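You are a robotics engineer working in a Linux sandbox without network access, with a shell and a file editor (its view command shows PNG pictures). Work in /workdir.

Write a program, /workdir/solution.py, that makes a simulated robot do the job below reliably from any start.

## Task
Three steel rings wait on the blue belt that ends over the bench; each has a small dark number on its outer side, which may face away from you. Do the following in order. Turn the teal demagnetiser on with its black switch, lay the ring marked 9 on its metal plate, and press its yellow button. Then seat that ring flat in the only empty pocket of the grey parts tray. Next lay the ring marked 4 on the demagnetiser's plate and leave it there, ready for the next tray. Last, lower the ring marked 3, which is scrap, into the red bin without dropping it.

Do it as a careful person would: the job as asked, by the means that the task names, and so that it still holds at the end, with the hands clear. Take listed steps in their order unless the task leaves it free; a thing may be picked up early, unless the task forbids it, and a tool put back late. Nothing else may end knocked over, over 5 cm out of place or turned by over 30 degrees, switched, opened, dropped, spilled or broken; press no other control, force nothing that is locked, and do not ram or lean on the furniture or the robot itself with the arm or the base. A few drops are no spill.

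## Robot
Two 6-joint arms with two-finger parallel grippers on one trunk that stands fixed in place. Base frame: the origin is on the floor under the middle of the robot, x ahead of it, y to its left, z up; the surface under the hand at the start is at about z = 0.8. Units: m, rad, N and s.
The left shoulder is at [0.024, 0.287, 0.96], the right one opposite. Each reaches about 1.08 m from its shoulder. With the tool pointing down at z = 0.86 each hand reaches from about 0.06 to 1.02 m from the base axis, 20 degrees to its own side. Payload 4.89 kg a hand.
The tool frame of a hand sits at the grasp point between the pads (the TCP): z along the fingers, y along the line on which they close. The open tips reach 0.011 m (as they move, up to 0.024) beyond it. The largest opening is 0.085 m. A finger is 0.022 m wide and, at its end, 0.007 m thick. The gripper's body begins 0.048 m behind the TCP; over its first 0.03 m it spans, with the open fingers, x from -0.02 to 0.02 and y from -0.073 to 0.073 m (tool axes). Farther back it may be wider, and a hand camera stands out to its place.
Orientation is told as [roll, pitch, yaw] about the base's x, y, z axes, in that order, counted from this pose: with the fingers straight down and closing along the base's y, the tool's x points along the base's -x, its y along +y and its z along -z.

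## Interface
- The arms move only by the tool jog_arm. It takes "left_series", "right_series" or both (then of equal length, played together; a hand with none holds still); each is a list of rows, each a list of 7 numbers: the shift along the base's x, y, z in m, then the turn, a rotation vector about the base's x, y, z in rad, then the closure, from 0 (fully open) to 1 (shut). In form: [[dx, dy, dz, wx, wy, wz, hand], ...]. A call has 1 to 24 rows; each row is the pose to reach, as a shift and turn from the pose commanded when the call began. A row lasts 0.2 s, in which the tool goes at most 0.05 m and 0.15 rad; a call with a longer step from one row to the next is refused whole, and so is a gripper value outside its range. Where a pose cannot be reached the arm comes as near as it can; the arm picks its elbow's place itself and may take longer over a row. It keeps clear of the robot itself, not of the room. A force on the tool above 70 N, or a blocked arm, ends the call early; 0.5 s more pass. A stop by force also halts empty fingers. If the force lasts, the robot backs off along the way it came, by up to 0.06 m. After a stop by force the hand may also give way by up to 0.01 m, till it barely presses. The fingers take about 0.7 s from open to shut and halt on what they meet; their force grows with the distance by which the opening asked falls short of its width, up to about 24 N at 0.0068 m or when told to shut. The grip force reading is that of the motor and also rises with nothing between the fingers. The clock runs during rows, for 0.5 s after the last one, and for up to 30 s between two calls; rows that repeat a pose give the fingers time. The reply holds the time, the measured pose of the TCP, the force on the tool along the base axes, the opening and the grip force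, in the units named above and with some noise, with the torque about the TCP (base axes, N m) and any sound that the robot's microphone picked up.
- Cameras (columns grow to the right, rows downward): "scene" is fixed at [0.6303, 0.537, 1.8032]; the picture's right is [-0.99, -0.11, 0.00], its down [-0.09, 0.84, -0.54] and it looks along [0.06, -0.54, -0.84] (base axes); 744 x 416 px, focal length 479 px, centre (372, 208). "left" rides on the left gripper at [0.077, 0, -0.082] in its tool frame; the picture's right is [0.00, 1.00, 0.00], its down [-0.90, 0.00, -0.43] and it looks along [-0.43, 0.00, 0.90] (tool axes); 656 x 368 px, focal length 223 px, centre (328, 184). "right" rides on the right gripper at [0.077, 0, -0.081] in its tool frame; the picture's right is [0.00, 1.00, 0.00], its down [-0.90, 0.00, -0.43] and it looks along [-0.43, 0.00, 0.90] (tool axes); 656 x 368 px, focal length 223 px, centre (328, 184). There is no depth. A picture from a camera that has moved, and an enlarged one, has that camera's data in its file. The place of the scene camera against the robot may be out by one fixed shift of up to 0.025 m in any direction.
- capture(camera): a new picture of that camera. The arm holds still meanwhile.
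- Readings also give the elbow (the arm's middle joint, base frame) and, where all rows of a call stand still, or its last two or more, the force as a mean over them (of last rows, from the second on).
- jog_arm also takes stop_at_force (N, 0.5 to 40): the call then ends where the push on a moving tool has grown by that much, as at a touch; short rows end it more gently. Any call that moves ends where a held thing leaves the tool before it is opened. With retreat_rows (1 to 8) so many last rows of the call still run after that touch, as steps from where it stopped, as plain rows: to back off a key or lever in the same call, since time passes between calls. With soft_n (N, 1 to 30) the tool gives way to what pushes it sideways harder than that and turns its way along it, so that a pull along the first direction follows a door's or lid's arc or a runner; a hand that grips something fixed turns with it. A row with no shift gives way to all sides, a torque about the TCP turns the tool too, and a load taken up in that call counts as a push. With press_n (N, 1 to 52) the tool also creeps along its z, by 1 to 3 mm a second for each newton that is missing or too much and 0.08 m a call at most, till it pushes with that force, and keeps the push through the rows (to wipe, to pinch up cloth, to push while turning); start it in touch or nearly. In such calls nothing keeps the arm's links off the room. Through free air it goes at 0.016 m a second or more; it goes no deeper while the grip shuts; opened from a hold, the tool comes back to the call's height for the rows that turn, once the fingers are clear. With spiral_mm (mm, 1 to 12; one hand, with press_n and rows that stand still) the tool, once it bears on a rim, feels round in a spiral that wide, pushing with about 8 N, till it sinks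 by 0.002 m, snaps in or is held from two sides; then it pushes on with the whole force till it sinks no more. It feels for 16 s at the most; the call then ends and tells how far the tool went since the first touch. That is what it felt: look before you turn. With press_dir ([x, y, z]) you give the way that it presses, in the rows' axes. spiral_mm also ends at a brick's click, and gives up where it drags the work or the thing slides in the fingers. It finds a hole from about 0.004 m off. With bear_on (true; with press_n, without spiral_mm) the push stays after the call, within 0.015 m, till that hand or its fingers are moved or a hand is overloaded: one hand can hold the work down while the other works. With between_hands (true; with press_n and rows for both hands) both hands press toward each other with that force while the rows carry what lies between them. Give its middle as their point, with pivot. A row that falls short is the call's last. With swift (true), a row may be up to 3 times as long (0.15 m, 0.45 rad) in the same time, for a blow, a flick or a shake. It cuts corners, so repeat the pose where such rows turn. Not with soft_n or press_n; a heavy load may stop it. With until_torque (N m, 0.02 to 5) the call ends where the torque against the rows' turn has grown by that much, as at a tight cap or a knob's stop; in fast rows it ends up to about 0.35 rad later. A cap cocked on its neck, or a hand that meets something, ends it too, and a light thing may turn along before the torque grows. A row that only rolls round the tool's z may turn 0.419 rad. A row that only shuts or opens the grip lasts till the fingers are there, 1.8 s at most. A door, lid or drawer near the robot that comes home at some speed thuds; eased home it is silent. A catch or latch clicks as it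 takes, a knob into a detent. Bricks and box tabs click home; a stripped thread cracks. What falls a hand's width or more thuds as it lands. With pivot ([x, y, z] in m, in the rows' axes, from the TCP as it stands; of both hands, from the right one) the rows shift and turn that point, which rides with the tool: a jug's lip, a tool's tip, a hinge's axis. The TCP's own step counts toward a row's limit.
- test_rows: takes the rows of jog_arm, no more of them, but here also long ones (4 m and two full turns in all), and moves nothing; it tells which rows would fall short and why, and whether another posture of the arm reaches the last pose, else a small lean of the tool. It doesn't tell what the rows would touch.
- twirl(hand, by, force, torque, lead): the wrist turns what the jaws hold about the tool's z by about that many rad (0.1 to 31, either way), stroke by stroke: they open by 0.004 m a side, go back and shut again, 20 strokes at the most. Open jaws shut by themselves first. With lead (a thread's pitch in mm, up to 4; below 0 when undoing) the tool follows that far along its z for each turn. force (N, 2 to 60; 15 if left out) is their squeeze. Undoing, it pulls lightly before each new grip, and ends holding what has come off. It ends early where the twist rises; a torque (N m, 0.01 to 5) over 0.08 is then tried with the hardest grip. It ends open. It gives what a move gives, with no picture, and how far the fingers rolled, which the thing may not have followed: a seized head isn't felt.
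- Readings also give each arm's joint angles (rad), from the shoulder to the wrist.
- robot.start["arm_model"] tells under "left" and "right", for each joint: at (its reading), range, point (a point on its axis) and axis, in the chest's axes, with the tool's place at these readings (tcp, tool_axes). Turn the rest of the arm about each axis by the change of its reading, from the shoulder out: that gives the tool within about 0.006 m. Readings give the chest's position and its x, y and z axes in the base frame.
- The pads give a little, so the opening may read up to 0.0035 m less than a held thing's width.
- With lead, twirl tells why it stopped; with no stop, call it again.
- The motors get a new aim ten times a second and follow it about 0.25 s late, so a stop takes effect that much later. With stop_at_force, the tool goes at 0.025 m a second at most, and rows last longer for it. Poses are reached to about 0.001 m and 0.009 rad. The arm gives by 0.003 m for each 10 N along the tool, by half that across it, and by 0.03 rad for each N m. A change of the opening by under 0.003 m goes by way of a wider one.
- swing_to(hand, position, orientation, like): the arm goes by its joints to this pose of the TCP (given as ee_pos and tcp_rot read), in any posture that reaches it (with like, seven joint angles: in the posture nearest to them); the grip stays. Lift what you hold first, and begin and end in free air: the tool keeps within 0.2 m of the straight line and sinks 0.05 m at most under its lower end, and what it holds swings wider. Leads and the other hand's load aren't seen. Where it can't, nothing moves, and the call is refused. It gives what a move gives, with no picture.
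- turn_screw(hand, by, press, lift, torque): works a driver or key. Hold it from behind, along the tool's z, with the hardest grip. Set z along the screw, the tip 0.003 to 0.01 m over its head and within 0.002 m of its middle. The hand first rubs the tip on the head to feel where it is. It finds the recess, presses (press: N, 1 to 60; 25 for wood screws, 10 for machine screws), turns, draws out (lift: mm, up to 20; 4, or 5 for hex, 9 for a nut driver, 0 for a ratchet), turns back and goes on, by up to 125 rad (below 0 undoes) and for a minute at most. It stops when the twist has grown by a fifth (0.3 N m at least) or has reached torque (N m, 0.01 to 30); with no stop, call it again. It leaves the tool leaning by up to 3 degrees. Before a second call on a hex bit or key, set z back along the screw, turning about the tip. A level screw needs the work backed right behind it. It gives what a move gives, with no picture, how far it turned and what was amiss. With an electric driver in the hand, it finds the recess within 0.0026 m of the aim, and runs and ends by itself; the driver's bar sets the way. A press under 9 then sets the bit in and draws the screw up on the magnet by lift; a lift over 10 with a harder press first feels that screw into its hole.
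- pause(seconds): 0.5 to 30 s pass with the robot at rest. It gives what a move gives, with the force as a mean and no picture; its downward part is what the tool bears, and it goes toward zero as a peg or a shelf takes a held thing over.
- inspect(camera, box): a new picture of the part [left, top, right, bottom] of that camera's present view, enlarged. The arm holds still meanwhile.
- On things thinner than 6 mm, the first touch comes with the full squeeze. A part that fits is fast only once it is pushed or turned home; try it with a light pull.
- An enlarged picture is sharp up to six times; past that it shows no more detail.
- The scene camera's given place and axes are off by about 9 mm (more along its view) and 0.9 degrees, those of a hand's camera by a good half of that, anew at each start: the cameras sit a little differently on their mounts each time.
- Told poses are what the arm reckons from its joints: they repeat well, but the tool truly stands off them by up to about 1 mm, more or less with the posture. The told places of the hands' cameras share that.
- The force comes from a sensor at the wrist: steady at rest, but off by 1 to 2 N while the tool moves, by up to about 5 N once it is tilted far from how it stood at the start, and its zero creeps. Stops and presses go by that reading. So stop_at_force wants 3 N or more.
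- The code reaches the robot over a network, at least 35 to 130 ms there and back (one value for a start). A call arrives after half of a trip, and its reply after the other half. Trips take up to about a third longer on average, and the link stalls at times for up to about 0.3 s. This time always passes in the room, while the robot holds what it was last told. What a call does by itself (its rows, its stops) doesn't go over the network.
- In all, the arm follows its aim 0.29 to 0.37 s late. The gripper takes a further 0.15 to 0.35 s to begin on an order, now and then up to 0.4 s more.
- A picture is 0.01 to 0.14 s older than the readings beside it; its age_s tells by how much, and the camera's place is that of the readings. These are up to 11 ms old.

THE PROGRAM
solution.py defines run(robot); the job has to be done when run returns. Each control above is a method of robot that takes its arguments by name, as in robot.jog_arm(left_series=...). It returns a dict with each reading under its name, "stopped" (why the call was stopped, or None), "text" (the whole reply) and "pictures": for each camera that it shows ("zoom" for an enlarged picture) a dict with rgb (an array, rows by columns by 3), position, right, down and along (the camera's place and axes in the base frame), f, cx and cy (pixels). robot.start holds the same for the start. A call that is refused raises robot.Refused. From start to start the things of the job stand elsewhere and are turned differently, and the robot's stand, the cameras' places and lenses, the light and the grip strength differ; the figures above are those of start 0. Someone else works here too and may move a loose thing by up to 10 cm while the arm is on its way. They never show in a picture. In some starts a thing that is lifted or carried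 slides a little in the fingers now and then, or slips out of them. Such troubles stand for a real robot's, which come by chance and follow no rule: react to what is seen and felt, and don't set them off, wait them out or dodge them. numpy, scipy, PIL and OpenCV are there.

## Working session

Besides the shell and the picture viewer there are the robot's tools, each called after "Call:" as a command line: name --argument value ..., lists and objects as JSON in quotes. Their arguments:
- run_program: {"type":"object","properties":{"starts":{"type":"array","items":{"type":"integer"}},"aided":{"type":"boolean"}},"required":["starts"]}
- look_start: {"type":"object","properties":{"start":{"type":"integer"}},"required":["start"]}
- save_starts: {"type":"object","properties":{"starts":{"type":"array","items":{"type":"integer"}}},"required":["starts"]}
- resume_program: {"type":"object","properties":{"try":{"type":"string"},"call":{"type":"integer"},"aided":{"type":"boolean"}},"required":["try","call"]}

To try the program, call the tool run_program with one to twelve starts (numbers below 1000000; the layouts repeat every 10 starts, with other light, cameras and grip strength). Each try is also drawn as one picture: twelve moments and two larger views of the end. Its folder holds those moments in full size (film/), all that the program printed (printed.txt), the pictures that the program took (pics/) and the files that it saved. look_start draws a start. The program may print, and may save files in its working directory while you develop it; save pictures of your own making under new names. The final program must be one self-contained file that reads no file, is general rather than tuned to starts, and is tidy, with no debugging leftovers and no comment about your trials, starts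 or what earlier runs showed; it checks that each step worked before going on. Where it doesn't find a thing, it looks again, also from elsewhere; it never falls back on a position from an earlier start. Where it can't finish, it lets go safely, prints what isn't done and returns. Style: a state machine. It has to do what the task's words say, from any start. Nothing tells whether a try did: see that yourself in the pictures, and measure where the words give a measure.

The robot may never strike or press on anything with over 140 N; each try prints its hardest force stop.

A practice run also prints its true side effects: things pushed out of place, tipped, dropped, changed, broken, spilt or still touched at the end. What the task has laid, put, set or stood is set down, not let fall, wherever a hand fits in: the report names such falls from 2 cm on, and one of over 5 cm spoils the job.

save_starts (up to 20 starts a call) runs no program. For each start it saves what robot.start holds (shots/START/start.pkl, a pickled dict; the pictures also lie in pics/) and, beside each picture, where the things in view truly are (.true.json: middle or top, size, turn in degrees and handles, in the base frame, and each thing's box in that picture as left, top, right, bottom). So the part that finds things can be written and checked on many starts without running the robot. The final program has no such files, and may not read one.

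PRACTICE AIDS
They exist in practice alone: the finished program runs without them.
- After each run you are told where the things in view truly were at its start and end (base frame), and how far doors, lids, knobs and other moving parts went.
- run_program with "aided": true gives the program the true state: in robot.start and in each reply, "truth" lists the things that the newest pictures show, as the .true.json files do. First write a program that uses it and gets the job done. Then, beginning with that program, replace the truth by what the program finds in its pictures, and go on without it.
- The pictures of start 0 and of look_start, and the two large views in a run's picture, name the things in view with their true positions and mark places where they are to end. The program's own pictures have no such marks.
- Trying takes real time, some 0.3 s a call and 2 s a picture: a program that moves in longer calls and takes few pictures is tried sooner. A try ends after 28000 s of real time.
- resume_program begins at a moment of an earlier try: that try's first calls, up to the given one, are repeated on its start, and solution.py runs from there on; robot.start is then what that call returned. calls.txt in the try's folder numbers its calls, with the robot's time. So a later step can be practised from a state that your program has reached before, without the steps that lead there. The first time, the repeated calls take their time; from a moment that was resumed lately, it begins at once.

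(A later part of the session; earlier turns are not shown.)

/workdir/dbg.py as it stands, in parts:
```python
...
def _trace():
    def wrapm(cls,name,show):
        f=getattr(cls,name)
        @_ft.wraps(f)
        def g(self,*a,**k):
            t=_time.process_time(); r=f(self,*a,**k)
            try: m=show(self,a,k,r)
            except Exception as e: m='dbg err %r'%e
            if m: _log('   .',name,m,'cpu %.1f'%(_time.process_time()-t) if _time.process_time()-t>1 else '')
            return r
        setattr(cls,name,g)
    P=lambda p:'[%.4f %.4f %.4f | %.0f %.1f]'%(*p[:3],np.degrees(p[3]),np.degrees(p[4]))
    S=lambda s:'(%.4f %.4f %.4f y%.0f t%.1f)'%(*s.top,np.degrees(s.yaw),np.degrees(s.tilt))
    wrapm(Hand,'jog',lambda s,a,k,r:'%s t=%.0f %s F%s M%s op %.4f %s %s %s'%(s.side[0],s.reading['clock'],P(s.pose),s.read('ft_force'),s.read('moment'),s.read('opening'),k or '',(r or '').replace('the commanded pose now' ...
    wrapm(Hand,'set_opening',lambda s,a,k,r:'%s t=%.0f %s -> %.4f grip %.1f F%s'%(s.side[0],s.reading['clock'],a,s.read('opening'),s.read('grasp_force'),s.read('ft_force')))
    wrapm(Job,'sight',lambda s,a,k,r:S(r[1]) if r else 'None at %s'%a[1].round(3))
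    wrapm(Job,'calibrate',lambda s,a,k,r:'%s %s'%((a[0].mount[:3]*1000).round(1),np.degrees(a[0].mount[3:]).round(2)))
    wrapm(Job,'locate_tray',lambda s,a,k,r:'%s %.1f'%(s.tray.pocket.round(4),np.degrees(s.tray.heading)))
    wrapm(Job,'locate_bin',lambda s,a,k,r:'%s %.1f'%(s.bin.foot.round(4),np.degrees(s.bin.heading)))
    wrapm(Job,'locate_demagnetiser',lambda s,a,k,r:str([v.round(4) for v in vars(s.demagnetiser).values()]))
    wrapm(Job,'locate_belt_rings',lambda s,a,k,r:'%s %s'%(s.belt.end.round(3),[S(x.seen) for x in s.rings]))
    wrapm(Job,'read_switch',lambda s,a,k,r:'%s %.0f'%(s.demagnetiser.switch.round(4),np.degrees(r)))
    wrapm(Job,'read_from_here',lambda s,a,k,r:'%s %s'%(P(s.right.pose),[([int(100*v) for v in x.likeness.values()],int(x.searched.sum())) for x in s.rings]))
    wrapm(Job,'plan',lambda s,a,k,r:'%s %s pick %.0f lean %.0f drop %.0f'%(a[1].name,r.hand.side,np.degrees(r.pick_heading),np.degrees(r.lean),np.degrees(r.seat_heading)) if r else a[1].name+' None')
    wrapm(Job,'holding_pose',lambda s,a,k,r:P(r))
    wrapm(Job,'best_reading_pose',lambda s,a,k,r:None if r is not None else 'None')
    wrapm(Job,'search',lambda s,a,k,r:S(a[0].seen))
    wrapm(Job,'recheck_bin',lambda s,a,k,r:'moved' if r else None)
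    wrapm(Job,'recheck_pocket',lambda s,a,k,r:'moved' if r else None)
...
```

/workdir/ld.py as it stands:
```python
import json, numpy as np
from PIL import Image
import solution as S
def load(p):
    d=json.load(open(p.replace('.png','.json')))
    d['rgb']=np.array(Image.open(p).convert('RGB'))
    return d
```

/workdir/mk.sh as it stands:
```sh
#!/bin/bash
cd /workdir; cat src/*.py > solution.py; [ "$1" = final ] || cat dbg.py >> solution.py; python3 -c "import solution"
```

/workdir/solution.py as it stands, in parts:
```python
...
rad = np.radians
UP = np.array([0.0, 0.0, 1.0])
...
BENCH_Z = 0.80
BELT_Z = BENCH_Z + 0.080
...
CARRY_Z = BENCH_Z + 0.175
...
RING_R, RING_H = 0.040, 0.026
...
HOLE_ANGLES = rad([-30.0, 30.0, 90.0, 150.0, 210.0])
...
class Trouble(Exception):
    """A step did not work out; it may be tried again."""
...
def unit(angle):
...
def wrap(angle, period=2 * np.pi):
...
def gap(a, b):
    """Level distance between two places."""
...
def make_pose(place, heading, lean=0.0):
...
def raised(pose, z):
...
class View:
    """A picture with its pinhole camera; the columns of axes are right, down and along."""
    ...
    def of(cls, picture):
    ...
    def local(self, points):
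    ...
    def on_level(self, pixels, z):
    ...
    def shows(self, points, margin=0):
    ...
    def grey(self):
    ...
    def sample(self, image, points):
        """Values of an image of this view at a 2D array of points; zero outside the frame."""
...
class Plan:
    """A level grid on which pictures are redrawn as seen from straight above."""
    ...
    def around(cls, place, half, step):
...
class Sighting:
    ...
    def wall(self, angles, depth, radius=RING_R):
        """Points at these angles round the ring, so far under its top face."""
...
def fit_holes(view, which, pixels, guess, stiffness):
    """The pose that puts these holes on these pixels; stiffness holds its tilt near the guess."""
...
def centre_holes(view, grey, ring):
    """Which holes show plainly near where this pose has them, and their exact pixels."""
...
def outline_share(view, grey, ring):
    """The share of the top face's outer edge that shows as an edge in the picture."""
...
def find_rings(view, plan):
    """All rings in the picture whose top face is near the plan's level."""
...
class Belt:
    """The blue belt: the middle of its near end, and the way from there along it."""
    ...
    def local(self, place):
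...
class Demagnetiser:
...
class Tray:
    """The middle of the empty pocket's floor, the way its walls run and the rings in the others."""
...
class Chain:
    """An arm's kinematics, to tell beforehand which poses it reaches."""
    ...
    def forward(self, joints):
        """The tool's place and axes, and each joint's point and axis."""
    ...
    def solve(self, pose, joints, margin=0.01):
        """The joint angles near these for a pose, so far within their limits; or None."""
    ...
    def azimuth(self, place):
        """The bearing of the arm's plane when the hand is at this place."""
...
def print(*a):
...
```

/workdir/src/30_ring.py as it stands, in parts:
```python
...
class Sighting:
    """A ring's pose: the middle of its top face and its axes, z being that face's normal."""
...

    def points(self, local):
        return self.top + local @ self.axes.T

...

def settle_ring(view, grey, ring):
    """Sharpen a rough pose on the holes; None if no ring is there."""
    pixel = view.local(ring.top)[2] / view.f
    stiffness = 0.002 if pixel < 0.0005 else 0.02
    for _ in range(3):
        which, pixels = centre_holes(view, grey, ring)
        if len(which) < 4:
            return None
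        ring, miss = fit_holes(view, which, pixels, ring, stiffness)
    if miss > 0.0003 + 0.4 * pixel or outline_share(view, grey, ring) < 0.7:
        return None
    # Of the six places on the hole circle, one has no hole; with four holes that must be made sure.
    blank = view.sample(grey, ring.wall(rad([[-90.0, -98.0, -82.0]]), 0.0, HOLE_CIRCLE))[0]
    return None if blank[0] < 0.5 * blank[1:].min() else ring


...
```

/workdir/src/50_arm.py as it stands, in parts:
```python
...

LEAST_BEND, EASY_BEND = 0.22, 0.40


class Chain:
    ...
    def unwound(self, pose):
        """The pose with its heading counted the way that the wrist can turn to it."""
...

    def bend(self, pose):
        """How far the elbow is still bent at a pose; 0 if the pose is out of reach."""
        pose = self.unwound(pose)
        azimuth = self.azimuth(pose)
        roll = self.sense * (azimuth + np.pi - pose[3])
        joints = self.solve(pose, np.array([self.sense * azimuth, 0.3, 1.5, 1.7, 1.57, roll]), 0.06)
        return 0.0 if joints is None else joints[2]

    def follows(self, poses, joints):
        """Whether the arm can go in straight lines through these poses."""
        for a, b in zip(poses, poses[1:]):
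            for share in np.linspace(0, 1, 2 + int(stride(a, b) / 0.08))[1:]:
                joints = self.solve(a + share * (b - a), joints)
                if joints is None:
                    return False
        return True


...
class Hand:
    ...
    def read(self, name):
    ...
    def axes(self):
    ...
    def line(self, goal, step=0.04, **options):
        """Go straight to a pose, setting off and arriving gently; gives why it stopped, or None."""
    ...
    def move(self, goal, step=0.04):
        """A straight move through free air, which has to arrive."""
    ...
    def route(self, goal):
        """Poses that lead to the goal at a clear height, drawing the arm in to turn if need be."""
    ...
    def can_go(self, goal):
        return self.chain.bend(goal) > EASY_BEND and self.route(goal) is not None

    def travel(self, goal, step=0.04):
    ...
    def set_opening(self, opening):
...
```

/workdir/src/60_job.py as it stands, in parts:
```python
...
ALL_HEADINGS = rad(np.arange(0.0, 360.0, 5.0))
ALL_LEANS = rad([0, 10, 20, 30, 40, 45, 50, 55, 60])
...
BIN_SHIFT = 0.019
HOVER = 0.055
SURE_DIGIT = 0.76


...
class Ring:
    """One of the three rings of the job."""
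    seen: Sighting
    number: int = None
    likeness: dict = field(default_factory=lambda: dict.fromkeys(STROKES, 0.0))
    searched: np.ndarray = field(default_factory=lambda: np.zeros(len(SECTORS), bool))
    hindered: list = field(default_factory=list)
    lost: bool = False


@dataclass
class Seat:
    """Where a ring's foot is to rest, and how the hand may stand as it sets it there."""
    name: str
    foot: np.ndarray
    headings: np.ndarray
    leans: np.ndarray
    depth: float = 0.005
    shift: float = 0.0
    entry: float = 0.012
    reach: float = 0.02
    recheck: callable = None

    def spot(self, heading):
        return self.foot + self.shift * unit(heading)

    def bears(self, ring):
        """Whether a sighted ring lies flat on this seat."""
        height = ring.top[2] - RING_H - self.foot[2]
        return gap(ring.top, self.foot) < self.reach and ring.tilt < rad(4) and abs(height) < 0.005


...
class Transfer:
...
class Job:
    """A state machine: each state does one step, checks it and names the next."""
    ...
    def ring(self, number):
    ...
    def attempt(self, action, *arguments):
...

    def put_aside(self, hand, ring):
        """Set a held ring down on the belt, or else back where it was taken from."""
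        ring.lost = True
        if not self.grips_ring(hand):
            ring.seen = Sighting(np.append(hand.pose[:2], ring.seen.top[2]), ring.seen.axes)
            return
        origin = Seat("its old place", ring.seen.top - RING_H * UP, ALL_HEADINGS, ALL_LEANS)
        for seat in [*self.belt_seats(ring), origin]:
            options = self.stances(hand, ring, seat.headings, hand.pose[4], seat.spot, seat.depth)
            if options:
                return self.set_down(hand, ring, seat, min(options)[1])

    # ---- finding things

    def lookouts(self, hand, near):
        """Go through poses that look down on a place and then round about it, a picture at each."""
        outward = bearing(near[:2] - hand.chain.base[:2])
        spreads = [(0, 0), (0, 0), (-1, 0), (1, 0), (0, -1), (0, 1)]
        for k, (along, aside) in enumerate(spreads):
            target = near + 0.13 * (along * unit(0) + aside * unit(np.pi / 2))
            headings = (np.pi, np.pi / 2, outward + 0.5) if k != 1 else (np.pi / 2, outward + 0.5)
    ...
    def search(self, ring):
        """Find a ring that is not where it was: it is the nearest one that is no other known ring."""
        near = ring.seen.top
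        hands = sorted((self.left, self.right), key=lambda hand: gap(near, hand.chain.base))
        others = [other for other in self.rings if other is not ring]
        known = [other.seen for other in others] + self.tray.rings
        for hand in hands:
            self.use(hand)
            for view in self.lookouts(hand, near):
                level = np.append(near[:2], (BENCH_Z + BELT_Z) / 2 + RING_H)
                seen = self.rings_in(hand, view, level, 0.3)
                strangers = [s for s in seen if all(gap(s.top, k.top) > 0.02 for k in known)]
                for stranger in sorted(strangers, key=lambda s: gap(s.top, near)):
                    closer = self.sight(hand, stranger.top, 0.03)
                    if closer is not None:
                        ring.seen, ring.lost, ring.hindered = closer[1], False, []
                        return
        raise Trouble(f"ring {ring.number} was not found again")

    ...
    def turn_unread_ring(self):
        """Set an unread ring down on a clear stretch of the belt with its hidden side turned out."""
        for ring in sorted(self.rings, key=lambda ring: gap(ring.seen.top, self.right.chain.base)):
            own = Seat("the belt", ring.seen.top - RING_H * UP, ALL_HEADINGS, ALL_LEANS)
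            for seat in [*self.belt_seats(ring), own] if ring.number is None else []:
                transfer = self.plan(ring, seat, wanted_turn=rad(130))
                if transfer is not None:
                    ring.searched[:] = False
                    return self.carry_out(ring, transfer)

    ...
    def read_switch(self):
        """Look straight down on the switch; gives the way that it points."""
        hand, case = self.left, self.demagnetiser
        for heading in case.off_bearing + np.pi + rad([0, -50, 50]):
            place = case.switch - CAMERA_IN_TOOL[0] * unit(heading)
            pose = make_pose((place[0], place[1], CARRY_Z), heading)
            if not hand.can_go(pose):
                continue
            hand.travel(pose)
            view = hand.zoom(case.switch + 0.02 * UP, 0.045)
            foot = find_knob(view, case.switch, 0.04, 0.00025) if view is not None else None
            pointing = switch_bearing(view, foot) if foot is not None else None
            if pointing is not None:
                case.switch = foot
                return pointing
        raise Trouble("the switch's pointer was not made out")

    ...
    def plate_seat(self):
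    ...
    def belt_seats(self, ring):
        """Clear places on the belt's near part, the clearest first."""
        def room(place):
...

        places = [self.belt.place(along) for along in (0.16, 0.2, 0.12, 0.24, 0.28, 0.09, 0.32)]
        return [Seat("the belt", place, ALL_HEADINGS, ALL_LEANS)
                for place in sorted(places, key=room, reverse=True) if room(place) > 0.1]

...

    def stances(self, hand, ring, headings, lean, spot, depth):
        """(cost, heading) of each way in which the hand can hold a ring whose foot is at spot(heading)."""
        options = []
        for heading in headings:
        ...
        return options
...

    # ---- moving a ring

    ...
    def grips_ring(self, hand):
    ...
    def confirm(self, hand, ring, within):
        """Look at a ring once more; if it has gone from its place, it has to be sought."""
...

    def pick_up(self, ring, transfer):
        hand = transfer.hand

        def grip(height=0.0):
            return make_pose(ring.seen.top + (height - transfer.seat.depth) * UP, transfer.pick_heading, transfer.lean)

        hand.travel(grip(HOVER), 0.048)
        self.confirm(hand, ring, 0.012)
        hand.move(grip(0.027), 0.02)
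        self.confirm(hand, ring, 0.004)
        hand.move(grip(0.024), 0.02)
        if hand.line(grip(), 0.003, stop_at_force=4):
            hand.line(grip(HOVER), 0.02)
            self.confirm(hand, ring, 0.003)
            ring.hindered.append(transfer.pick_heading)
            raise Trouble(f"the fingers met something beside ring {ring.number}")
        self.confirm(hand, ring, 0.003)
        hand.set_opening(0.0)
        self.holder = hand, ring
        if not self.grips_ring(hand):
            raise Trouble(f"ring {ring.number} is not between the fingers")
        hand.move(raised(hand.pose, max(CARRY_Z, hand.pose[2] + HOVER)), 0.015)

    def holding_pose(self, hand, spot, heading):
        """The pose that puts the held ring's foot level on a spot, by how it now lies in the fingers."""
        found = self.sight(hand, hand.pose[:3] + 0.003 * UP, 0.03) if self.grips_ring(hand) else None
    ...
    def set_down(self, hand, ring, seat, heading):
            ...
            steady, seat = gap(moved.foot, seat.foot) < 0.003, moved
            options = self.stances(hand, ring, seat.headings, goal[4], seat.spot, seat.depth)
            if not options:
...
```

View /workdir/runs/009_start0/film.png

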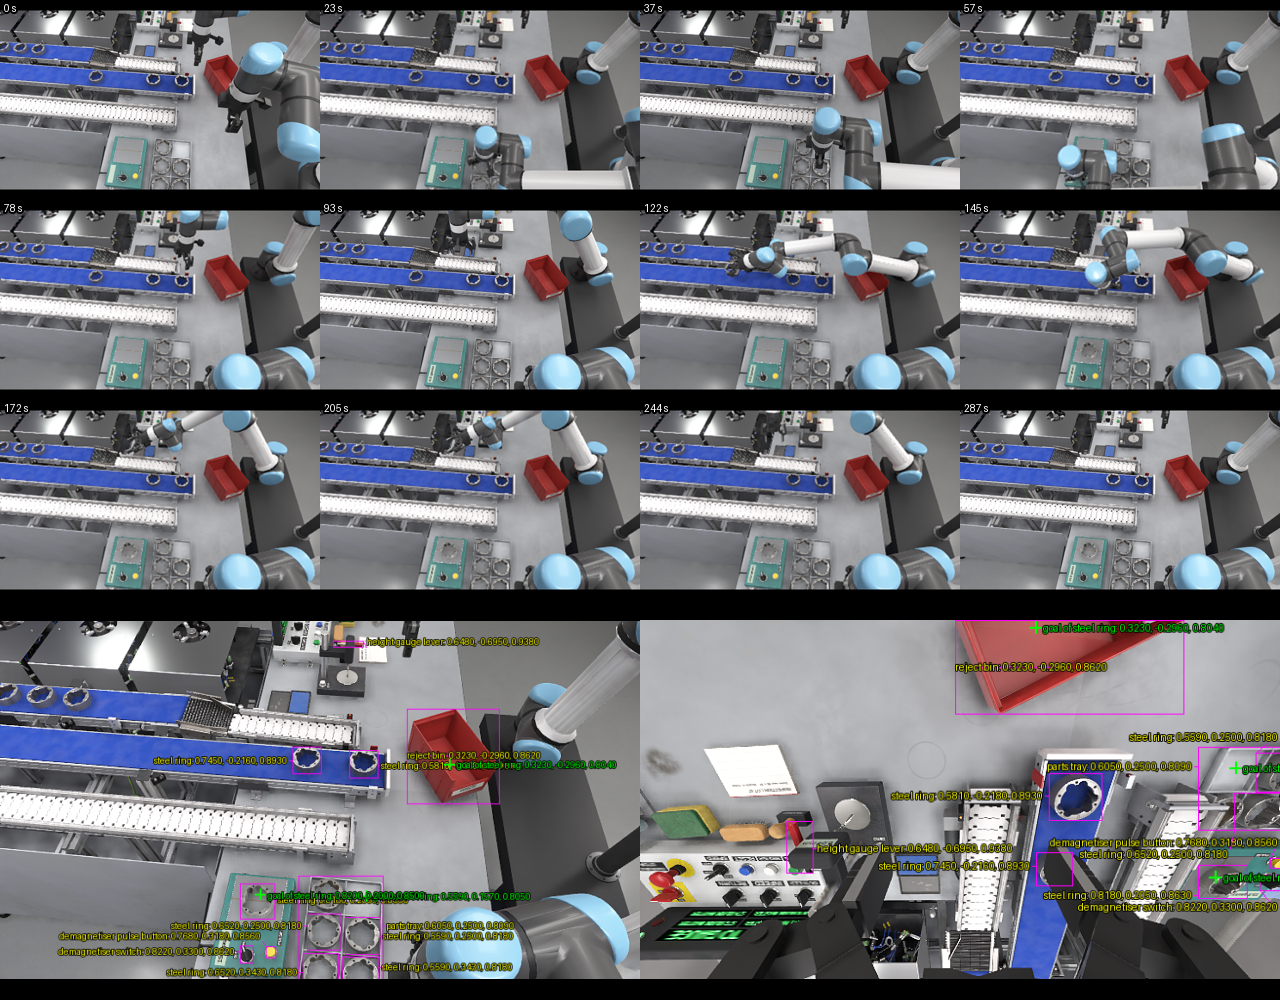

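```bash
cd /workdir && cat > an6.py <<'E'
import pickle
from solution import *
np.set_printoptions(linewidth=200,suppress=True,precision=3)
for s,p in ((0,[0.8214,0.2029,0.8863,rad(350),rad(56)]),(2,[0.7751,0.1473,0.9305,rad(45),rad(60)]),(2,[0.7695,0.1472,0.9176,rad(45),rad(59.2)]),(2,[0.7886,-0.26,0.9,rad(40),rad(59.5)]),(2,[1.1063,-0.2832,0.9,rad(30),rad(59.7)]),(0,[1.0824,-0.205,0.9,rad(350),rad(54.7)]),(2,[1.1063,-0.2832,0.9,rad(20),rad(45)]),(2,[0.769,0.147,0.87,rad(70),rad(10)]),(2,[0.2965,-0.354,0.8276,rad(170),rad(13)])):
    st=pickle.load(open(f'shots/{s}/start.pkl','rb'))
    c=Chain(st['arm_model']['right'],np.array(st['chest position']))
    p=np.array(p); az=c.azimuth(p); j0=np.array([c.sense*az,0.3,1.5,1.7,1.57,c.sense*(az+np.pi-p[3])])
    j=c.solve(p,j0); t,a,pts,l=c.forward(j)
    print(s,p,'j',j); print('   ',*pts[1:])
print(c.points,c.axes,c.tcp,c.rest)
E
python3 an6.py; grep -h "plan " runs/009_start{4,6,18,19,7}/trace.txt runs/008_start5/trace.txt | cut -c1-70
```

```text
0 [0.821 0.203 0.886 6.109 0.977] j [ 0.707  1.303  0.578  2.637  2.265 -2.546]
    [-0.03  -0.315  0.96 ] [ 0.367 -0.149  1.073] [0.651 0.094 0.953] [0.568 0.19  0.953] [0.705 0.223 0.966]
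2 [0.775 0.147 0.93  0.785 1.047] j [0.445 0.922 1.343 3.286 1.278 2.967]
    [ 0.    -0.296  0.96 ] [ 0.362 -0.268  1.217] [ 0.634 -0.138  0.966] [ 0.58  -0.023  0.966] [0.688 0.06  1.002]
2 [0.769 0.147 0.918 0.785 1.033] j [0.45  0.929 1.359 3.295 1.284 2.965]
    [-0.    -0.296  0.96 ] [ 0.363 -0.266  1.215] [ 0.63  -0.137  0.957] [ 0.574 -0.023  0.957] [0.683 0.061 0.99 ]
2 [ 0.789 -0.26   0.9    0.698  1.038] j [-0.192  0.71   1.872  3.401  0.837  2.582]
    [ 0.086 -0.285  0.96 ] [ 0.333 -0.466  1.282] [ 0.538 -0.506  0.95 ] [ 0.562 -0.381  0.95 ] [ 0.695 -0.339  0.972]
2 [ 1.106 -0.283  0.9    0.524  1.042] j [-0.118  1.378  0.451  2.769  1.028  2.781]
    [ 0.076 -0.283  0.96 ] [ 0.475 -0.462  1.041] [ 0.851 -0.507  0.941] [ 0.866 -0.381  0.941] [ 1.    -0.344  0.972]
0 [ 1.082 -0.205  0.9    6.109  0.955] j [ 0.137  1.344  0.474  2.749  1.824 -2.958]
    [ 0.041 -0.283  0.96 ] [ 0.469 -0.357  1.055] [ 0.846 -0.305  0.96 ] [ 0.828 -0.179  0.96 ] [ 0.968 -0.185  0.982]
2 [ 1.106 -0.283  0.9    0.349  0.785] j [-0.063  1.36   0.326  2.428  1.284  2.842]
    [ 0.069 -0.282  0.96 ] [ 0.475 -0.439  1.049] [ 0.864 -0.464  1.004] [ 0.872 -0.337  1.004] [ 1.012 -0.318  1.   ]
2 [0.769 0.147 0.87  1.222 0.175] j [0.495 1.085 0.647 1.863 1.455 2.423]
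    [-0.006 -0.299  0.96 ] [ 0.387 -0.235  1.158] [ 0.728 -0.051  1.095] [0.667 0.06  1.095] [0.761 0.124 1.01 ]
2 [ 0.296 -0.354  0.828  2.967  0.227] j [-0.277 -0.24   2.632  2.166  1.594 -0.1  ]
    [ 0.098 -0.287  0.96 ] [-0.035 -0.386  1.373] [ 0.222 -0.459  1.086] [ 0.256 -0.337  1.086] [ 0.328 -0.36   0.966]
[[ 0.06  -0.42   0.96 ]
 [ 0.019 -0.288  0.96 ]
 [ 0.025 -0.424  1.384]
 [ 0.389 -0.311  1.478]
 [ 0.351 -0.19   1.478]
 [ 0.446 -0.16   1.378]] [[ 0.     0.     1.   ]
 [-0.296  0.955  0.   ]
 [-0.296  0.955  0.   ]
 [ 0.296 -0.955  0.   ]
 [-0.955 -0.296 -0.   ]
 [ 0.    -0.    -1.   ]] [ 0.446 -0.16   1.236] [ 0.301 -0.081  1.407  1.327  1.571  0.301]
   . plan the plate right pick 20 lean 30 drop 40 
   . plan the pocket left pick 135 lean 0 drop 135 
   . plan the plate right pick 85 lean 20 drop 85 
   . plan the bin right pick 330 lean 13 drop 226 
   . plan the plate right pick 40 lean 30 drop 45 
   . plan the pocket left pick 135 lean 0 drop 135 
   . plan the plate right pick 60 lean 20 drop 60 
   . plan the bin right pick 240 lean 13 drop 262 
   . plan the plate right pick 340 lean 20 drop 340 
   . plan the pocket left pick 135 lean 0 drop 135 
   . plan the plate right pick 85 lean 20 drop 85 
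   . plan the plate right pick 85 lean 20 drop 85 
   . plan the bin right pick 130 lean 13 drop 127 
   . plan the plate right pick 55 lean 30 drop 55 
   . plan the pocket left pick 135 lean 0 drop 135 
   . plan the plate right pick 45 lean 30 drop 45 cpu 1.4
   . plan the bin right pick 160 lean 13 drop 161 
   . plan the plate right pick 85 lean 20 drop 85 
   . plan the plate right pick 85 lean 20 drop 85 
   . plan the pocket left pick 135 lean 0 drop 135 
   . plan the plate right pick 85 lean 20 drop 85 
   . plan the bin right pick 230 lean 13 drop 244 
   . plan the plate right pick 55 lean 20 drop 55 
   . plan the pocket left pick 135 lean 0 drop 135 
   . plan the plate right pick 55 lean 20 drop 55 
   . plan the bin right pick 215 lean 13 drop 227 
```

```bash
cd /workdir && ls runs/009_start0/film runs/009_start2/film; python3 -c "
from PIL import Image
import glob
f=sorted(glob.glob('runs/009_start0/film/*.png')); im=Image.open(f[6]); print(im.size); im.resize((im.width*2,im.height*2),Image.LANCZOS).crop((300,0,1488,832)).save('v/a.png')"
```

```text
runs/009_start0/film:
00_0s.png
01_23s.png
02_37s.png
03_57s.png
04_78s.png
05_93s.png
06_122s.png
07_145s.png
08_172s.png
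09_205s.png
10_244s.png
11_287s.png

runs/009_start2/film:
00_0s.png
01_24s.png
02_40s.png
03_64s.png
04_89s.png
05_102s.png
06_131s.png
07_156s.png
08_196s.png
09_244s.png
10_288s.png
11_342s.png
(640, 400)
```

View /workdir/v/a.png

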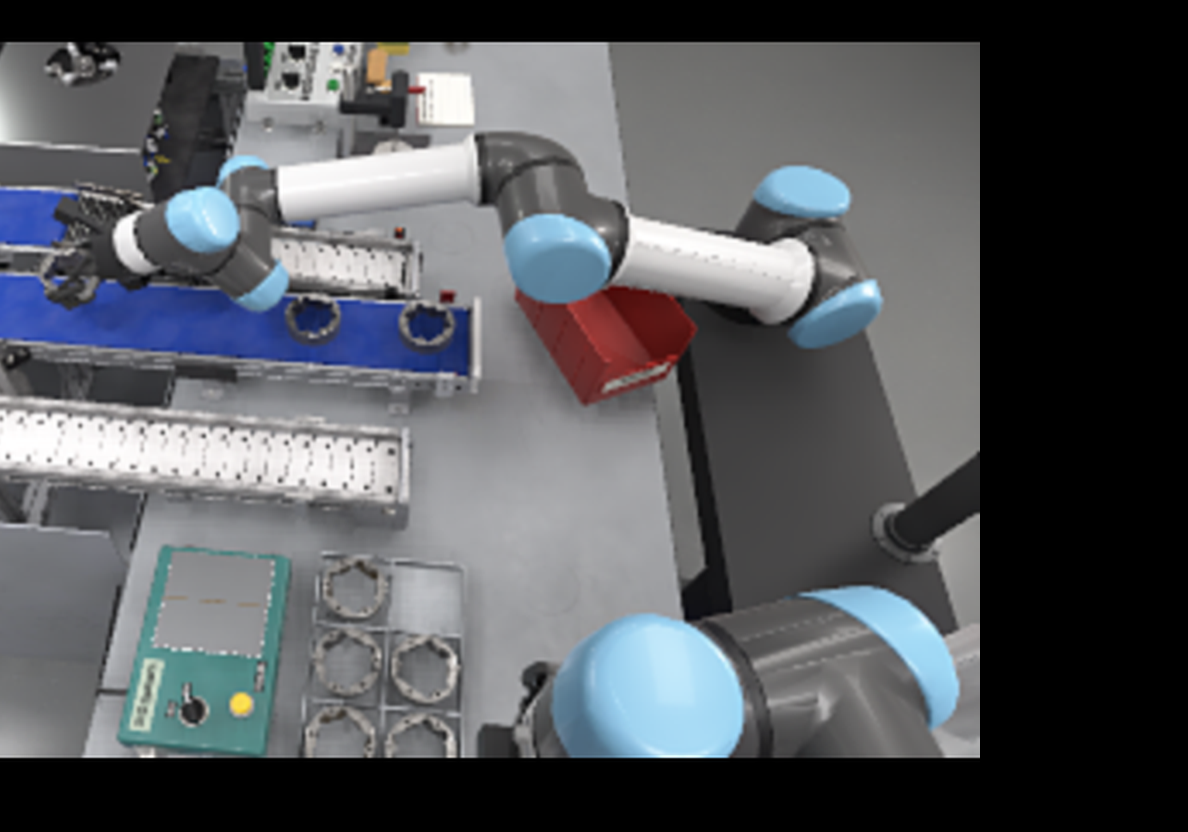

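```bash
cd /workdir && for s in 7 18; do grep -B5 -A6 "is not where" runs/009_start$s/trace.txt | cut -c1-150; echo; done; cat > an7.py <<'E'
import glob,sys,pickle
from solution import *
from ld import load
from multiprocessing import Pool
def work(f):
    v=View.of(load(f)); g=v.grey(); out=[]
    c=v.on_level(v.size/2,0.866)
    half=0.3 if 'zoom' not in f else min(0.3,0.7*np.hypot(*v.size)*np.linalg.norm(c-v.position)/v.f)
    for r in find_rings(v,Plan.around(c,half,0.0007)):
        a=rad(np.arange(0,360,3.0))
        far=np.abs(wrap(a[:,None]-HOLE_ANGLES)).min(axis=1)>rad(7)
        feats=[]
        for rr in (0.0355,0.0365,0.0375):
            pts=r.wall(a[None,far],0.0,rr); ok=v.shows(pts)[0]
            x=np.log(v.sample(g,pts)[0][ok]+12)
            feats.append(np.mean(np.abs(np.diff(x))))
        which,pix=centre_holes(v,g,r)
        _,miss=fit_holes(v,which,pix,r,0.002)
        out.append((f,r.top,np.degrees(r.tilt),v.local(r.top)[2]/v.f,len(which),miss,outline_share(v,g,r),feats))
    return out
fs=[f for s in (0,2,7,19) for f in sorted(glob.glob(f'runs/009_start{s}/pics/*.png')) if 'scene' not in f]
res=sum(Pool(8).map(work,fs),[])
pickle.dump(res,open('an7.pkl','wb'))
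print(len(fs),len(res))
E
nproc; OMP_NUM_THREADS=1 timeout 550 python3 an7.py
```

```text
   . sight (0.5677 -0.3319 0.9050 y5 t0.2) 
   . read_from_here [0.4246 -0.3318 0.9751 | 180 0.0] [([92, 48, 51], 19), ([41, 46, 50], 37), ([49, 39, 92], 17)] 
   . plan the plate right pick 85 lean 20 drop 85 
   . sight (0.8913 -0.3102 0.9055 y-161 t0.3) 
   . sight None at [ 0.891 -0.31   0.906] 
lay_first_ring: ring 9 is not where it was
   . sight (0.8671 -0.3179 0.9059 y-159 t0.1) 
   . search (0.8671 -0.3179 0.9059 y-159 t0.1) 
   . plan the plate right pick 85 lean 20 drop 85 
   . sight (0.8673 -0.3180 0.9056 y-159 t0.2) 
   . sight (0.8672 -0.3179 0.9055 y-159 t0.2) 
   . jog r t=133 [0.8672 -0.3177 0.9007 | 85 20.1] F[-1.1  1.3  1.5] M[-0.24 -0.15 -0.06] op 0.0850 {'stop_at_force': 4}   

   . set_opening l t=204 (0.085,) -> 0.0853 grip 0.1 F[-0.7  0.8  1.3] 
   . sight (0.5604 0.0566 0.8317 y-5 t0.1) 
Done: seat ring 9 in the tray.
   . plan the plate right pick 85 lean 20 drop 85 
   . sight None at [ 0.724 -0.3    0.906] 
lay_second_ring: ring 4 is not where it was
   . sight (0.7481 -0.3144 0.9065 y7 t0.1) 
   . search (0.7481 -0.3144 0.9065 y7 t0.1) cpu 1.3
   . plan the plate right pick 85 lean 20 drop 85 
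   . sight (0.7482 -0.3150 0.9055 y7 t0.1) 
   . sight (0.7478 -0.3149 0.9058 y7 t0.2) 
   . jog r t=235 [0.7473 -0.3142 0.9005 | 85 19.6] F[-0.5  0.2  0.6] M[-0.06 -0.06 -0.01] op 0.0853 {'stop_at_force': 4}   

2
280 362
```

```bash
cd /workdir && cat > an8.py <<'E'
import pickle,numpy as np
np.set_printoptions(linewidth=200,suppress=True,precision=3)
res=pickle.load(open('an7.pkl','rb'))
def isfalse(r):
    f,top=r[0],r[1]
    by={'start0':-0.21,'start2':-0.26,'start7':-0.31,'start19':-0.26}[f.split('/')[1][4:]]
    return top[0]>0.9 and top[1]<by-0.08
F=[r for r in res if isfalse(r)]; T=[r for r in res if not isfalse(r)]
print(len(F),len(T))
for r in F[:24]: print(r[0][9:],r[1],'t%.1f px%.2f n%d miss%.2f out%.2f'%(r[2],r[3]*1000,r[4],r[5]*1000,r[6]),np.array(r[7]))
print(np.percentile([r[7] for r in T],[50,90,97,100],axis=0))
for r in sorted(T,key=lambda r:-r[7][1])[:10]: print(r[0][9:],r[1],'t%.1f px%.2f n%d miss%.2f out%.2f'%(r[2],r[3]*1000,r[4],r[5]*1000,r[6]),np.array(r[7]))
E
python3 an8.py
```

```text
107 255
start0/pics/060_right.png [ 1.07  -0.401  0.85 ] t2.6 px1.72 n5 miss0.38 out0.90 [0.271 0.283 0.314]
start0/pics/118_zoom.png [ 1.241 -0.378  0.775] t2.4 px0.91 n5 miss0.22 out0.75 [0.319 0.333 0.318]
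start0/pics/118_zoom.png [ 1.174 -0.369  0.851] t4.0 px0.76 n4 miss0.18 out0.86 [0.38  0.388 0.422]
start0/pics/118_zoom.png [ 1.153 -0.387  0.784] t0.6 px0.84 n5 miss0.27 out0.76 [0.39  0.372 0.375]
start0/pics/118_zoom.png [ 1.015 -0.323  0.931] t3.4 px0.55 n4 miss0.15 out0.83 [0.425 0.414 0.423]
start0/pics/119_zoom.png [ 1.134 -0.372  0.833] t3.8 px0.29 n5 miss0.38 out0.90 [0.48  0.462 0.494]
start0/pics/119_zoom.png [ 1.096 -0.361  0.891] t0.5 px0.25 n4 miss0.22 out0.72 [0.411 0.385 0.386]
start0/pics/120_zoom.png [ 1.073 -0.333  0.848] t2.0 px0.25 n4 miss0.28 out0.75 [0.298 0.364 0.395]
start0/pics/121_zoom.png [ 1.149 -0.366  0.853] t3.1 px0.26 n4 miss0.21 out0.96 [0.515 0.498 0.513]
start0/pics/121_zoom.png [ 1.135 -0.372  0.833] t4.1 px0.27 n5 miss0.32 out0.88 [0.496 0.478 0.529]
start0/pics/124_right.png [ 1.059 -0.361  0.843] t4.2 px1.73 n5 miss0.49 out0.72 [0.265 0.268 0.283]
start0/pics/124_right.png [ 1.045 -0.414  0.84 ] t2.2 px1.72 n5 miss0.92 out0.71 [0.247 0.244 0.245]
start0/pics/124_right.png [ 1.083 -0.417  0.842] t1.7 px1.78 n5 miss0.58 out0.81 [0.267 0.273 0.274]
start0/pics/124_right.png [ 1.153 -0.417  0.858] t3.4 px1.85 n5 miss0.30 out0.89 [0.234 0.248 0.248]
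start0/pics/124_right.png [ 1.164 -0.358  0.85 ] t4.6 px1.90 n5 miss0.43 out0.90 [0.228 0.244 0.242]
start0/pics/124_right.png [ 0.941 -0.371  0.904] t6.5 px1.26 n4 miss0.09 out0.72 [0.245 0.244 0.202]
start0/pics/125_zoom.png [ 1.04  -0.4    0.898] t2.3 px0.53 n5 miss0.27 out1.00 [0.572 0.536 0.544]
start0/pics/125_zoom.png [ 1.113 -0.41   0.882] t2.8 px0.61 n5 miss0.28 out0.99 [0.454 0.48  0.423]
start0/pics/125_zoom.png [ 1.085 -0.361  0.856] t0.6 px0.62 n4 miss0.09 out0.94 [0.482 0.491 0.509]
start0/pics/126_zoom.png [ 1.249 -0.334  0.785] t1.8 px0.32 n5 miss0.14 out0.74 [0.278 0.247 0.269]
start0/pics/126_zoom.png [ 1.13  -0.387  0.866] t1.1 px0.25 n5 miss0.16 out0.90 [0.509 0.556 0.594]
start0/pics/127_zoom.png [ 1.083 -0.387  0.857] t0.4 px0.26 n4 miss0.10 out0.86 [0.58  0.57  0.636]
start0/pics/127_zoom.png [ 1.14  -0.387  0.866] t1.7 px0.27 n4 miss0.04 out0.90 [0.527 0.544 0.591]
start0/pics/127_zoom.png [ 1.263 -0.334  0.785] t2.1 px0.36 n5 miss0.13 out0.87 [0.359 0.329 0.356]
[[0.078 0.035 0.044]
 [0.121 0.048 0.066]
 [0.142 0.052 0.088]
 [0.199 0.22  0.207]]
start7/pics/012_zoom.png [0.64  0.168 0.864] t2.8 px0.25 n4 miss0.22 out0.79 [0.187 0.22  0.207]
start19/pics/012_zoom.png [0.685 0.218 0.865] t5.4 px0.25 n4 miss0.16 out0.75 [0.199 0.194 0.19 ]
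start0/pics/117_right.png [ 0.75  -0.212  0.905] t1.4 px1.22 n5 miss0.05 out1.00 [0.095 0.063 0.073]
start7/pics/182_zoom.png [ 0.567 -0.328  0.907] t0.5 px0.50 n4 miss0.02 out0.86 [0.098 0.061 0.076]
start7/pics/124_left.png [0.819 0.106 0.877] t0.9 px1.30 n5 miss0.07 out0.83 [0.068 0.055 0.059]
start7/pics/225_left.png [0.818 0.106 0.875] t0.4 px1.31 n5 miss0.04 out0.75 [0.076 0.053 0.056]
start2/pics/247_left.png [0.774 0.148 0.88 ] t1.4 px1.30 n5 miss0.07 out0.83 [0.083 0.053 0.063]
start7/pics/022_left.png [0.557 0.249 0.831] t0.2 px1.22 n5 miss0.08 out0.97 [0.087 0.052 0.06 ]
start2/pics/164_left.png [0.774 0.149 0.881] t0.2 px1.31 n5 miss0.04 out0.83 [0.075 0.052 0.055]
start2/pics/022_left.png [0.514 0.294 0.836] t0.2 px1.22 n5 miss0.07 out1.00 [0.08  0.052 0.057]
```

```bash
cd /workdir && cat > slides.py <<'E'
import sys,re,glob,numpy as np
for f in sorted(glob.glob(f'runs/{sys.argv[1]}_start*/trace.txt')):
    out=[];cur=[]
    for l in open(f):
        if 'set_opening' in l and '(0.0,)' in l: cur=[]
        m=re.search(r'holding_pose \[(.*)\]',l)
        if m: cur.append([float(x) for x in m[1].replace('|','').split()])
        if 'set_opening' in l and '(0.085,)' in l and len(cur)>1:
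            d=np.array(cur[-1])-cur[0]; out.append('%.1f/%.1f'%(1000*np.linalg.norm(d[:3]),d[4])); cur=[]
    print(f[5:-10],*out)
E
python3 slides.py 008; python3 slides.py 009; grep -h "heard" runs/00[89]*/trace.txt | grep -o "heard.*" | sort | uniq -c
```

```text
008_start2 408.7/0.0
008_start3 0.2/-0.3 268.6/0.1 0.1/0.0 0.1/-0.1 0.4/0.4
008_start4
008_start5 0.1/-0.3 0.5/-0.1 0.3/-0.4 0.5/0.1
008_start7 0.3/-0.2
008_start8 0.1/-0.2 0.3/0.0 0.4/-0.2 0.3/0.0
008_start9 0.6/-0.5 0.3/0.0 0.4/0.3 0.2/-0.2
009_start0 484.5/0.0
009_start11 0.1/-0.3 0.3/0.1 0.2/-0.2 0.1/-0.1
009_start13 0.2/-0.6 0.2/0.0 0.2/-0.2 0.7/0.4
009_start15
009_start18 0.1/-0.1 0.2/0.1 0.3/-0.2 0.5/-0.1
009_start19 0.4/-0.6 0.3/0.1 0.3/-0.8 0.2/0.0
009_start2 408.5/0.1 0.2/-0.2 0.4/-0.1 0.4/-0.2 0.2/0.1
009_start4 0.8/-0.1 0.1/-0.1 0.1/-0.2 1.3/0.6
009_start6 0.2/-0.2 0.2/0.1 0.2/-0.4 0.5/0.0
009_start7 0.3/-0.2 0.3/-0.2 0.8/-0.3 0.4/-0.6
     27 heard: click'] 
```

```bash
cd /workdir && cat > ed.py <<'E'
def sub(path, pairs):
    s=open(path).read()
    for a,b in pairs:
        assert s.count(a)==1,(path,a,s.count(a))
        s=s.replace(a,b)
    open(path,'w').write(s)
def between(path,start,end,new):
    s=open(path).read(); a=s.index(start); b=s.index(end,a)
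    open(path,'w').write(s[:a]+new+s[b:])
E
python3 - <<'E'
from ed import *
sub('src/30_ring.py',[
('''def settle_ring(view, grey, ring):''','''def roughness(view, grey, ring):
    """How much the shade varies from point to point round the top face, between its holes."""
    angles = rad(np.arange(0.0, 360.0, 3.0))
    points = ring.wall(angles[np.abs(wrap(angles[:, None] - HOLE_ANGLES)).min(axis=1) > rad(7)], 0.0, 0.0365)
    return float(np.abs(np.diff(np.log(view.sample(grey, points[view.shows(points)][None]) + 12))).mean())


def settle_ring(view, grey, ring):'''),
("outline_share(view, grey, ring) < 0.7:","outline_share(view, grey, ring) < 0.7 or roughness(view, grey, ring) > 0.12:"),
('''    def points(self, local):''','''    def pitch(self, heading):
        """How far the face's normal is tipped toward this heading."""
        return float(np.arctan2(self.axes[:, 2] @ unit(heading), self.axes[2, 2]))

    def points(self, local):'''),
])
sub('src/50_arm.py',[
("LEAST_BEND, EASY_BEND = 0.22, 0.40\n","LEAST_BEND, EASY_BEND = 0.22, 0.40\nLEAST_WRIST_Z, EASY_WRIST_Z = BENCH_Z + 0.14, BENCH_Z + 0.185\n"),
("self.chain.bend(goal) > EASY_BEND and self.route(goal) is not None","self.chain.posture(goal)[0] > LEAST_BEND and self.route(goal) is not None"),
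])
between('src/50_arm.py','    def bend(self','    def follows','''    def posture(self, pose):
        """How far the elbow is still bent at a pose, and how high the wrist is; zeros if out of reach."""
        pose = self.unwound(pose)
        azimuth = self.azimuth(pose)
        roll = self.sense * (azimuth + np.pi - pose[3])
        joints = self.solve(pose, np.array([self.sense * azimuth, 0.3, 1.5, 1.7, 1.57, roll]), 0.06)
        return (0.0, 0.0) if joints is None else (joints[2], self.forward(joints)[2][3, 2])

''')
between('src/60_job.py','    def put_aside','    # ---- finding things','''    def put_aside(self, hand, ring):
        """Set a held ring down on the belt or where it was taken from, at the last by touch alone."""
        ring.lost = True
        origin = Seat("its old place", ring.seen.top - RING_H * UP, ALL_HEADINGS, ALL_LEANS, wrist_z=LEAST_WRIST_Z)
        over = hand.pose
        for seat in [*self.belt_seats(ring)[:2], origin]:
            options = self.drops(hand, ring, seat, hand.pose[4]) if self.grips_ring(hand) else []
            if options:
                over = make_pose(np.append(seat.foot[:2], CARRY_Z), min(options)[1], hand.pose[4])
                self.attempt(self.set_down, hand, ring, seat, over[3])
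        if self.holder is not None:
            if hand.closure > 0 and hand.read("opening") > 0.004:
                self.attempt(hand.travel, over, 0.03)
                hand.line(raised(hand.pose, BENCH_Z), 0.003, stop_at_force=4)
            ring.seen = Sighting(np.append(hand.pose[:2], BELT_Z), np.eye(3))

''')
between('src/60_job.py','    def stances(','    # ---- moving a ring','''    def stances(self, hand, ring, poses, least_wrist_z):
        """(cost, heading) of those of the poses in which the hand can hold the ring."""
        options = []
        for pose in map(hand.chain.unwound, poses):
            roll = abs(pose[3] - hand.chain.azimuth(pose) - np.pi)
            clearance = self.clearance(pose, ring)
            if roll > rad(168) or clearance < -0.002:
                continue
            bend, _ = hand.chain.posture(raised(pose, max(CARRY_Z, pose[2] + HOVER)))
            wrist_z = hand.chain.posture(pose)[1] if bend > LEAST_BEND else 0.0
            if wrist_z > least_wrist_z:
                shortfalls = np.maximum([0.006 - clearance, EASY_BEND - bend, EASY_WRIST_Z - wrist_z], 0)
                options.append((shortfalls @ [1000, 10, 200], pose[3]))
        return options

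    def picks(self, hand, ring, depth, lean):
        """The jaws close along a level diameter, and not where they met something before."""
        headings = [h for h in ALL_HEADINGS if abs(ring.seen.pitch(h + np.pi / 2)) < rad(6)
                    and all(abs(wrap(h - bad, np.pi)) > rad(17) for bad in ring.hindered)]
        return self.stances(hand, ring, [ring.grip(depth, h, lean) for h in headings], LEAST_WRIST_Z)

    def drops(self, hand, ring, seat, lean):
        poses = [make_pose(seat.spot(h) + (RING_H - seat.depth) * UP, h, lean) for h in seat.headings]
        return self.stances(hand, ring, poses, seat.wrist_z)

    def plan(self, ring, seat, wanted_turn=None):
        """The hand, lean and headings that take a ring to a seat in one go, or None."""
        best = None
        for lean, hand in itertools.product(seat.leans, (self.left, self.right)):
            farthest = max(gap(ring.seen.top, hand.chain.base), gap(seat.foot, hand.chain.base))
            if farthest > 0.91 + 0.25 * np.sin(lean + ring.seen.tilt):
                continue
            if best is not None and best[0] < 3 * lean:
                break
            drops = self.drops(hand, ring, seat, lean)
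            picks = self.picks(hand, ring, seat.depth, lean) if drops else []
            for (pick_cost, pick), (drop_cost, drop) in itertools.product(picks, drops):
                turning = abs(drop - pick)
                cost = pick_cost + drop_cost + 3 * lean + 0.1 * abs(pick - hand.pose[3])
                cost += 0.3 * turning if wanted_turn is None else 2 * abs(turning - wanted_turn)
                if best is None or cost < best[0]:
                    best = cost, Transfer(hand, pick, lean, seat, drop)
        return best and best[1]

''')
between('src/60_job.py','    def pick_up(','    def holding_pose','''    def pick_up(self, ring, transfer):
        hand = transfer.hand

        def grip(height=0.0):
            pose = ring.grip(transfer.seat.depth, transfer.pick_heading, transfer.lean)
            return raised(pose, pose[2] + height)

        hover = max(HOVER, CLEAR_Z - grip()[2])
        hand.travel(grip(hover), 0.048)
        for height, within in ((0.027, 0.012), (0.0, 0.004)):
            self.confirm(hand, ring, within)
            hand.move(raised(grip(), hand.pose[2]), 0.02)
            if hand.line(grip(height), 0.004, stop_at_force=5):
                hand.line(grip(hover), 0.02)
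                self.confirm(hand, ring, 0.003)
                ring.hindered.append(transfer.pick_heading)
                raise Trouble(f"the hand met something beside {ring}")
        self.confirm(hand, ring, 0.003)
        hand.set_opening(0.0)
        self.holder = hand, ring
        if not self.grips_ring(hand):
            raise Trouble(f"{ring} is not between the fingers")
        hand.move(raised(hand.pose, max(CARRY_Z, hand.pose[2] + HOVER)), 0.015)

''')
sub('src/60_job.py',[
("options = self.stances(hand, ring, seat.headings, goal[4], seat.spot, seat.depth)","options = self.drops(hand, ring, seat, goal[4])"),
('''    lost: bool = False
''','''    lost: bool = False

    def __str__(self):
        return "an unread ring" if self.number is None else f"ring {self.number}"

    def grip(self, depth, heading, lean):
        """The pose that holds it so far under its top face, with this lean against its axis."""
        pitch = self.seen.pitch(heading) if self.seen.tilt > rad(3) else 0.0
        return make_pose(self.seen.top - depth * self.seen.axes[:, 2], heading, lean - pitch)
'''),
("    reach: float = 0.02\n","    reach: float = 0.02\n    wrist_z: float = EASY_WRIST_Z\n"),
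('return [Seat("the belt", place, ALL_HEADINGS, ALL_LEANS)\n','return [Seat("the belt", place, ALL_HEADINGS, ALL_LEANS, wrist_z=LEAST_WRIST_Z)\n'),
('own = Seat("the belt", ring.seen.top - RING_H * UP, ALL_HEADINGS, ALL_LEANS)','own = Seat("the belt", ring.seen.top - RING_H * UP, ALL_HEADINGS, ALL_LEANS, wrist_z=LEAST_WRIST_Z)'),
("rad([0, -50, 50]):","rad([0, -70, 70, -110, 110]):"),
("HOVER = 0.055\n","HOVER = 0.055\nCLEAR_Z = BENCH_Z + 0.125\n"),
])
s=open('src/60_job.py').read().replace("ring {ring.number}","{ring}"); open('src/60_job.py','w').write(s)
sub('dbg.py',[("wrapm(Job,'holding_pose',lambda s,a,k,r:P(r))","wrapm(Job,'holding_pose',lambda s,a,k,r:P(r))")])
E
./mk.sh; cat > an9.py <<'E'
import pickle,json,time
from solution import *
import solution
solution._log=lambda *a:None
class R: pass
for s in range(10):
    st=pickle.load(open(f'shots/{s}/start.pkl','rb')); r=R(); r.start=st
    T=[t for c in ['scene'] for t in json.load(open(f'shots/{s}/pics/000_{c}.true.json'))['things']]
    g=lambda t:np.array(t.get('top',t.get('centre',t.get('middle'))),float)
    P=g(next(t for t in T if t['name']=='demagnetiser plate'))
    rings=sorted([g(t) for t in T if t['name']=='steel ring' and g(t)[2]>0.88],key=lambda p:p[0])
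    j=Job(r); j.belt=Belt(np.array([P[0]-0.3,P[1]-0.41,0.88]),0.0)
    j.demagnetiser=Demagnetiser(P,P+[-0.052,0.118,-0.003],P+[0.002,0.13,-0.003]); j.tray=Tray(P+[-0.261,-0.043,-0.045],0.0,[])
    for dx in (0,0.04,0.08):
        j.rings=[Ring(Sighting(p+[0,0,0.013],np.eye(3))) for p in rings]; ring=j.rings[-1]; ring.seen.top[0]+=dx
        t0=time.time(); t=j.plan(ring,j.plate_seat()) or next(filter(None,(j.plan(ring,q) for q in j.belt_seats(ring))),None)
        if t is None: print(s,ring.seen.top.round(3),None); continue
        a=t.hand.chain.posture(ring.grip(0.005,t.pick_heading,t.lean)); b=t.hand.chain.posture(make_pose(t.seat.foot+0.021*UP,t.seat_heading,t.lean))
        print(s,ring.seen.top[:2].round(3),t.seat.name,t.seat.foot[:2].round(2),t.hand.side,np.degrees([t.pick_heading,t.lean,t.seat_heading]).round(),np.round(a,3),np.round(b,3),'%.1fs'%(time.time()-t0))
E
python3 an9.py
```

```text
0 [ 1.081 -0.205] the plate [0.82 0.2 ] right [20. 45. 70.] [0.49  1.003] [0.841 0.985] 2.1s
0 [ 1.121 -0.205  0.906] None
0 [ 1.161 -0.205  0.906] None
1 [ 0.872 -0.29 ] the plate [0.82 0.1 ] right [85. 20. 85.] [1.009 1.129] [0.671 1.083] 0.9s
1 [ 0.912 -0.29 ] the plate [0.82 0.1 ] right [85. 20. 85.] [0.788 1.129] [0.671 1.083] 1.0s
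1 [ 0.952 -0.29 ] the plate [0.82 0.1 ] right [75. 20. 75.] [0.612 1.122] [0.747 1.077] 1.0s
2 [ 1.107 -0.283] the plate [0.77 0.15] right [20. 50. 90.] [0.43  0.983] [1.067 0.991] 2.5s
2 [ 1.147 -0.283  0.906] None
2 [ 1.187 -0.283  0.906] None
3 [ 0.862 -0.298] the plate [0.82 0.1 ] right [85. 20. 85.] [1.06 1.13] [0.672 1.083] 0.8s
3 [ 0.902 -0.298] the plate [0.82 0.1 ] right [85. 20. 85.] [0.851 1.129] [0.672 1.083] 0.8s
3 [ 0.942 -0.298] the plate [0.82 0.1 ] right [80. 20. 80.] [0.635 1.126] [0.713 1.08 ] 0.9s
4 [ 1.05  -0.312] the plate [0.82 0.1 ] right [20. 30. 40.] [0.547 1.064] [1.059 1.032] 0.5s
4 [ 1.09  -0.312] the plate [0.82 0.1 ] right [25. 45. 65.] [0.511 1.007] [1.156 0.986] 1.4s
4 [ 1.13  -0.312  0.906] None
5 [ 0.973 -0.292] the plate [0.87 0.1 ] right [40. 20. 40.] [0.761 1.103] [0.581 1.065] 0.9s
5 [ 1.013 -0.292] the plate [0.87 0.1 ] right [50. 30. 50.] [0.608 1.08 ] [0.807 1.035] 1.0s
5 [ 1.053 -0.292] the plate [0.87 0.1 ] right [15. 30. 40.] [0.516 1.062] [0.83  1.032] 0.9s
6 [ 1.032 -0.273] the plate [0.82 0.15] right [345.  30. 345.] [0.586 1.063] [0.594 1.045] 1.0s
6 [ 1.072 -0.273] the plate [0.82 0.15] right [30. 40. 45.] [0.513 1.029] [1.049 0.994] 1.4s
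6 [ 1.112 -0.273] the plate [0.82 0.15] right [15. 50. 90.] [0.38  0.982] [0.829 0.992] 2.4s
7 [ 0.896 -0.308] the plate [0.82 0.1 ] right [85. 20. 85.] [0.887 1.13 ] [0.672 1.083] 0.8s
7 [ 0.936 -0.308] the plate [0.82 0.1 ] right [85. 20. 85.] [0.625 1.13 ] [0.672 1.083] 0.9s
7 [ 0.976 -0.308] the plate [0.82 0.1 ] right [60. 20. 60.] [0.593 1.114] [0.825 1.071] 0.9s
8 [ 0.957 -0.334] the plate [0.82 0.1 ] right [70. 20. 70.] [0.639 1.121] [0.78  1.075] 0.9s
8 [ 0.997 -0.334] the plate [0.82 0.1 ] right [40. 20. 40.] [0.6   1.104] [0.869 1.065] 1.0s
8 [ 1.037 -0.334] the plate [0.82 0.1 ] right [335.  30. 335.] [0.55  1.064] [0.716 1.051] 0.9s
9 [ 0.882 -0.241] the plate [0.87 0.15] right [55. 30. 55.] [1.261 1.082] [0.594 1.036] 0.7s
9 [ 0.922 -0.241] the plate [0.87 0.15] right [55. 30. 55.] [1.085 1.082] [0.594 1.036] 0.7s
9 [ 0.962 -0.241] the plate [0.87 0.15] right [55. 30. 55.] [0.879 1.082] [0.594 1.036] 0.7s
```

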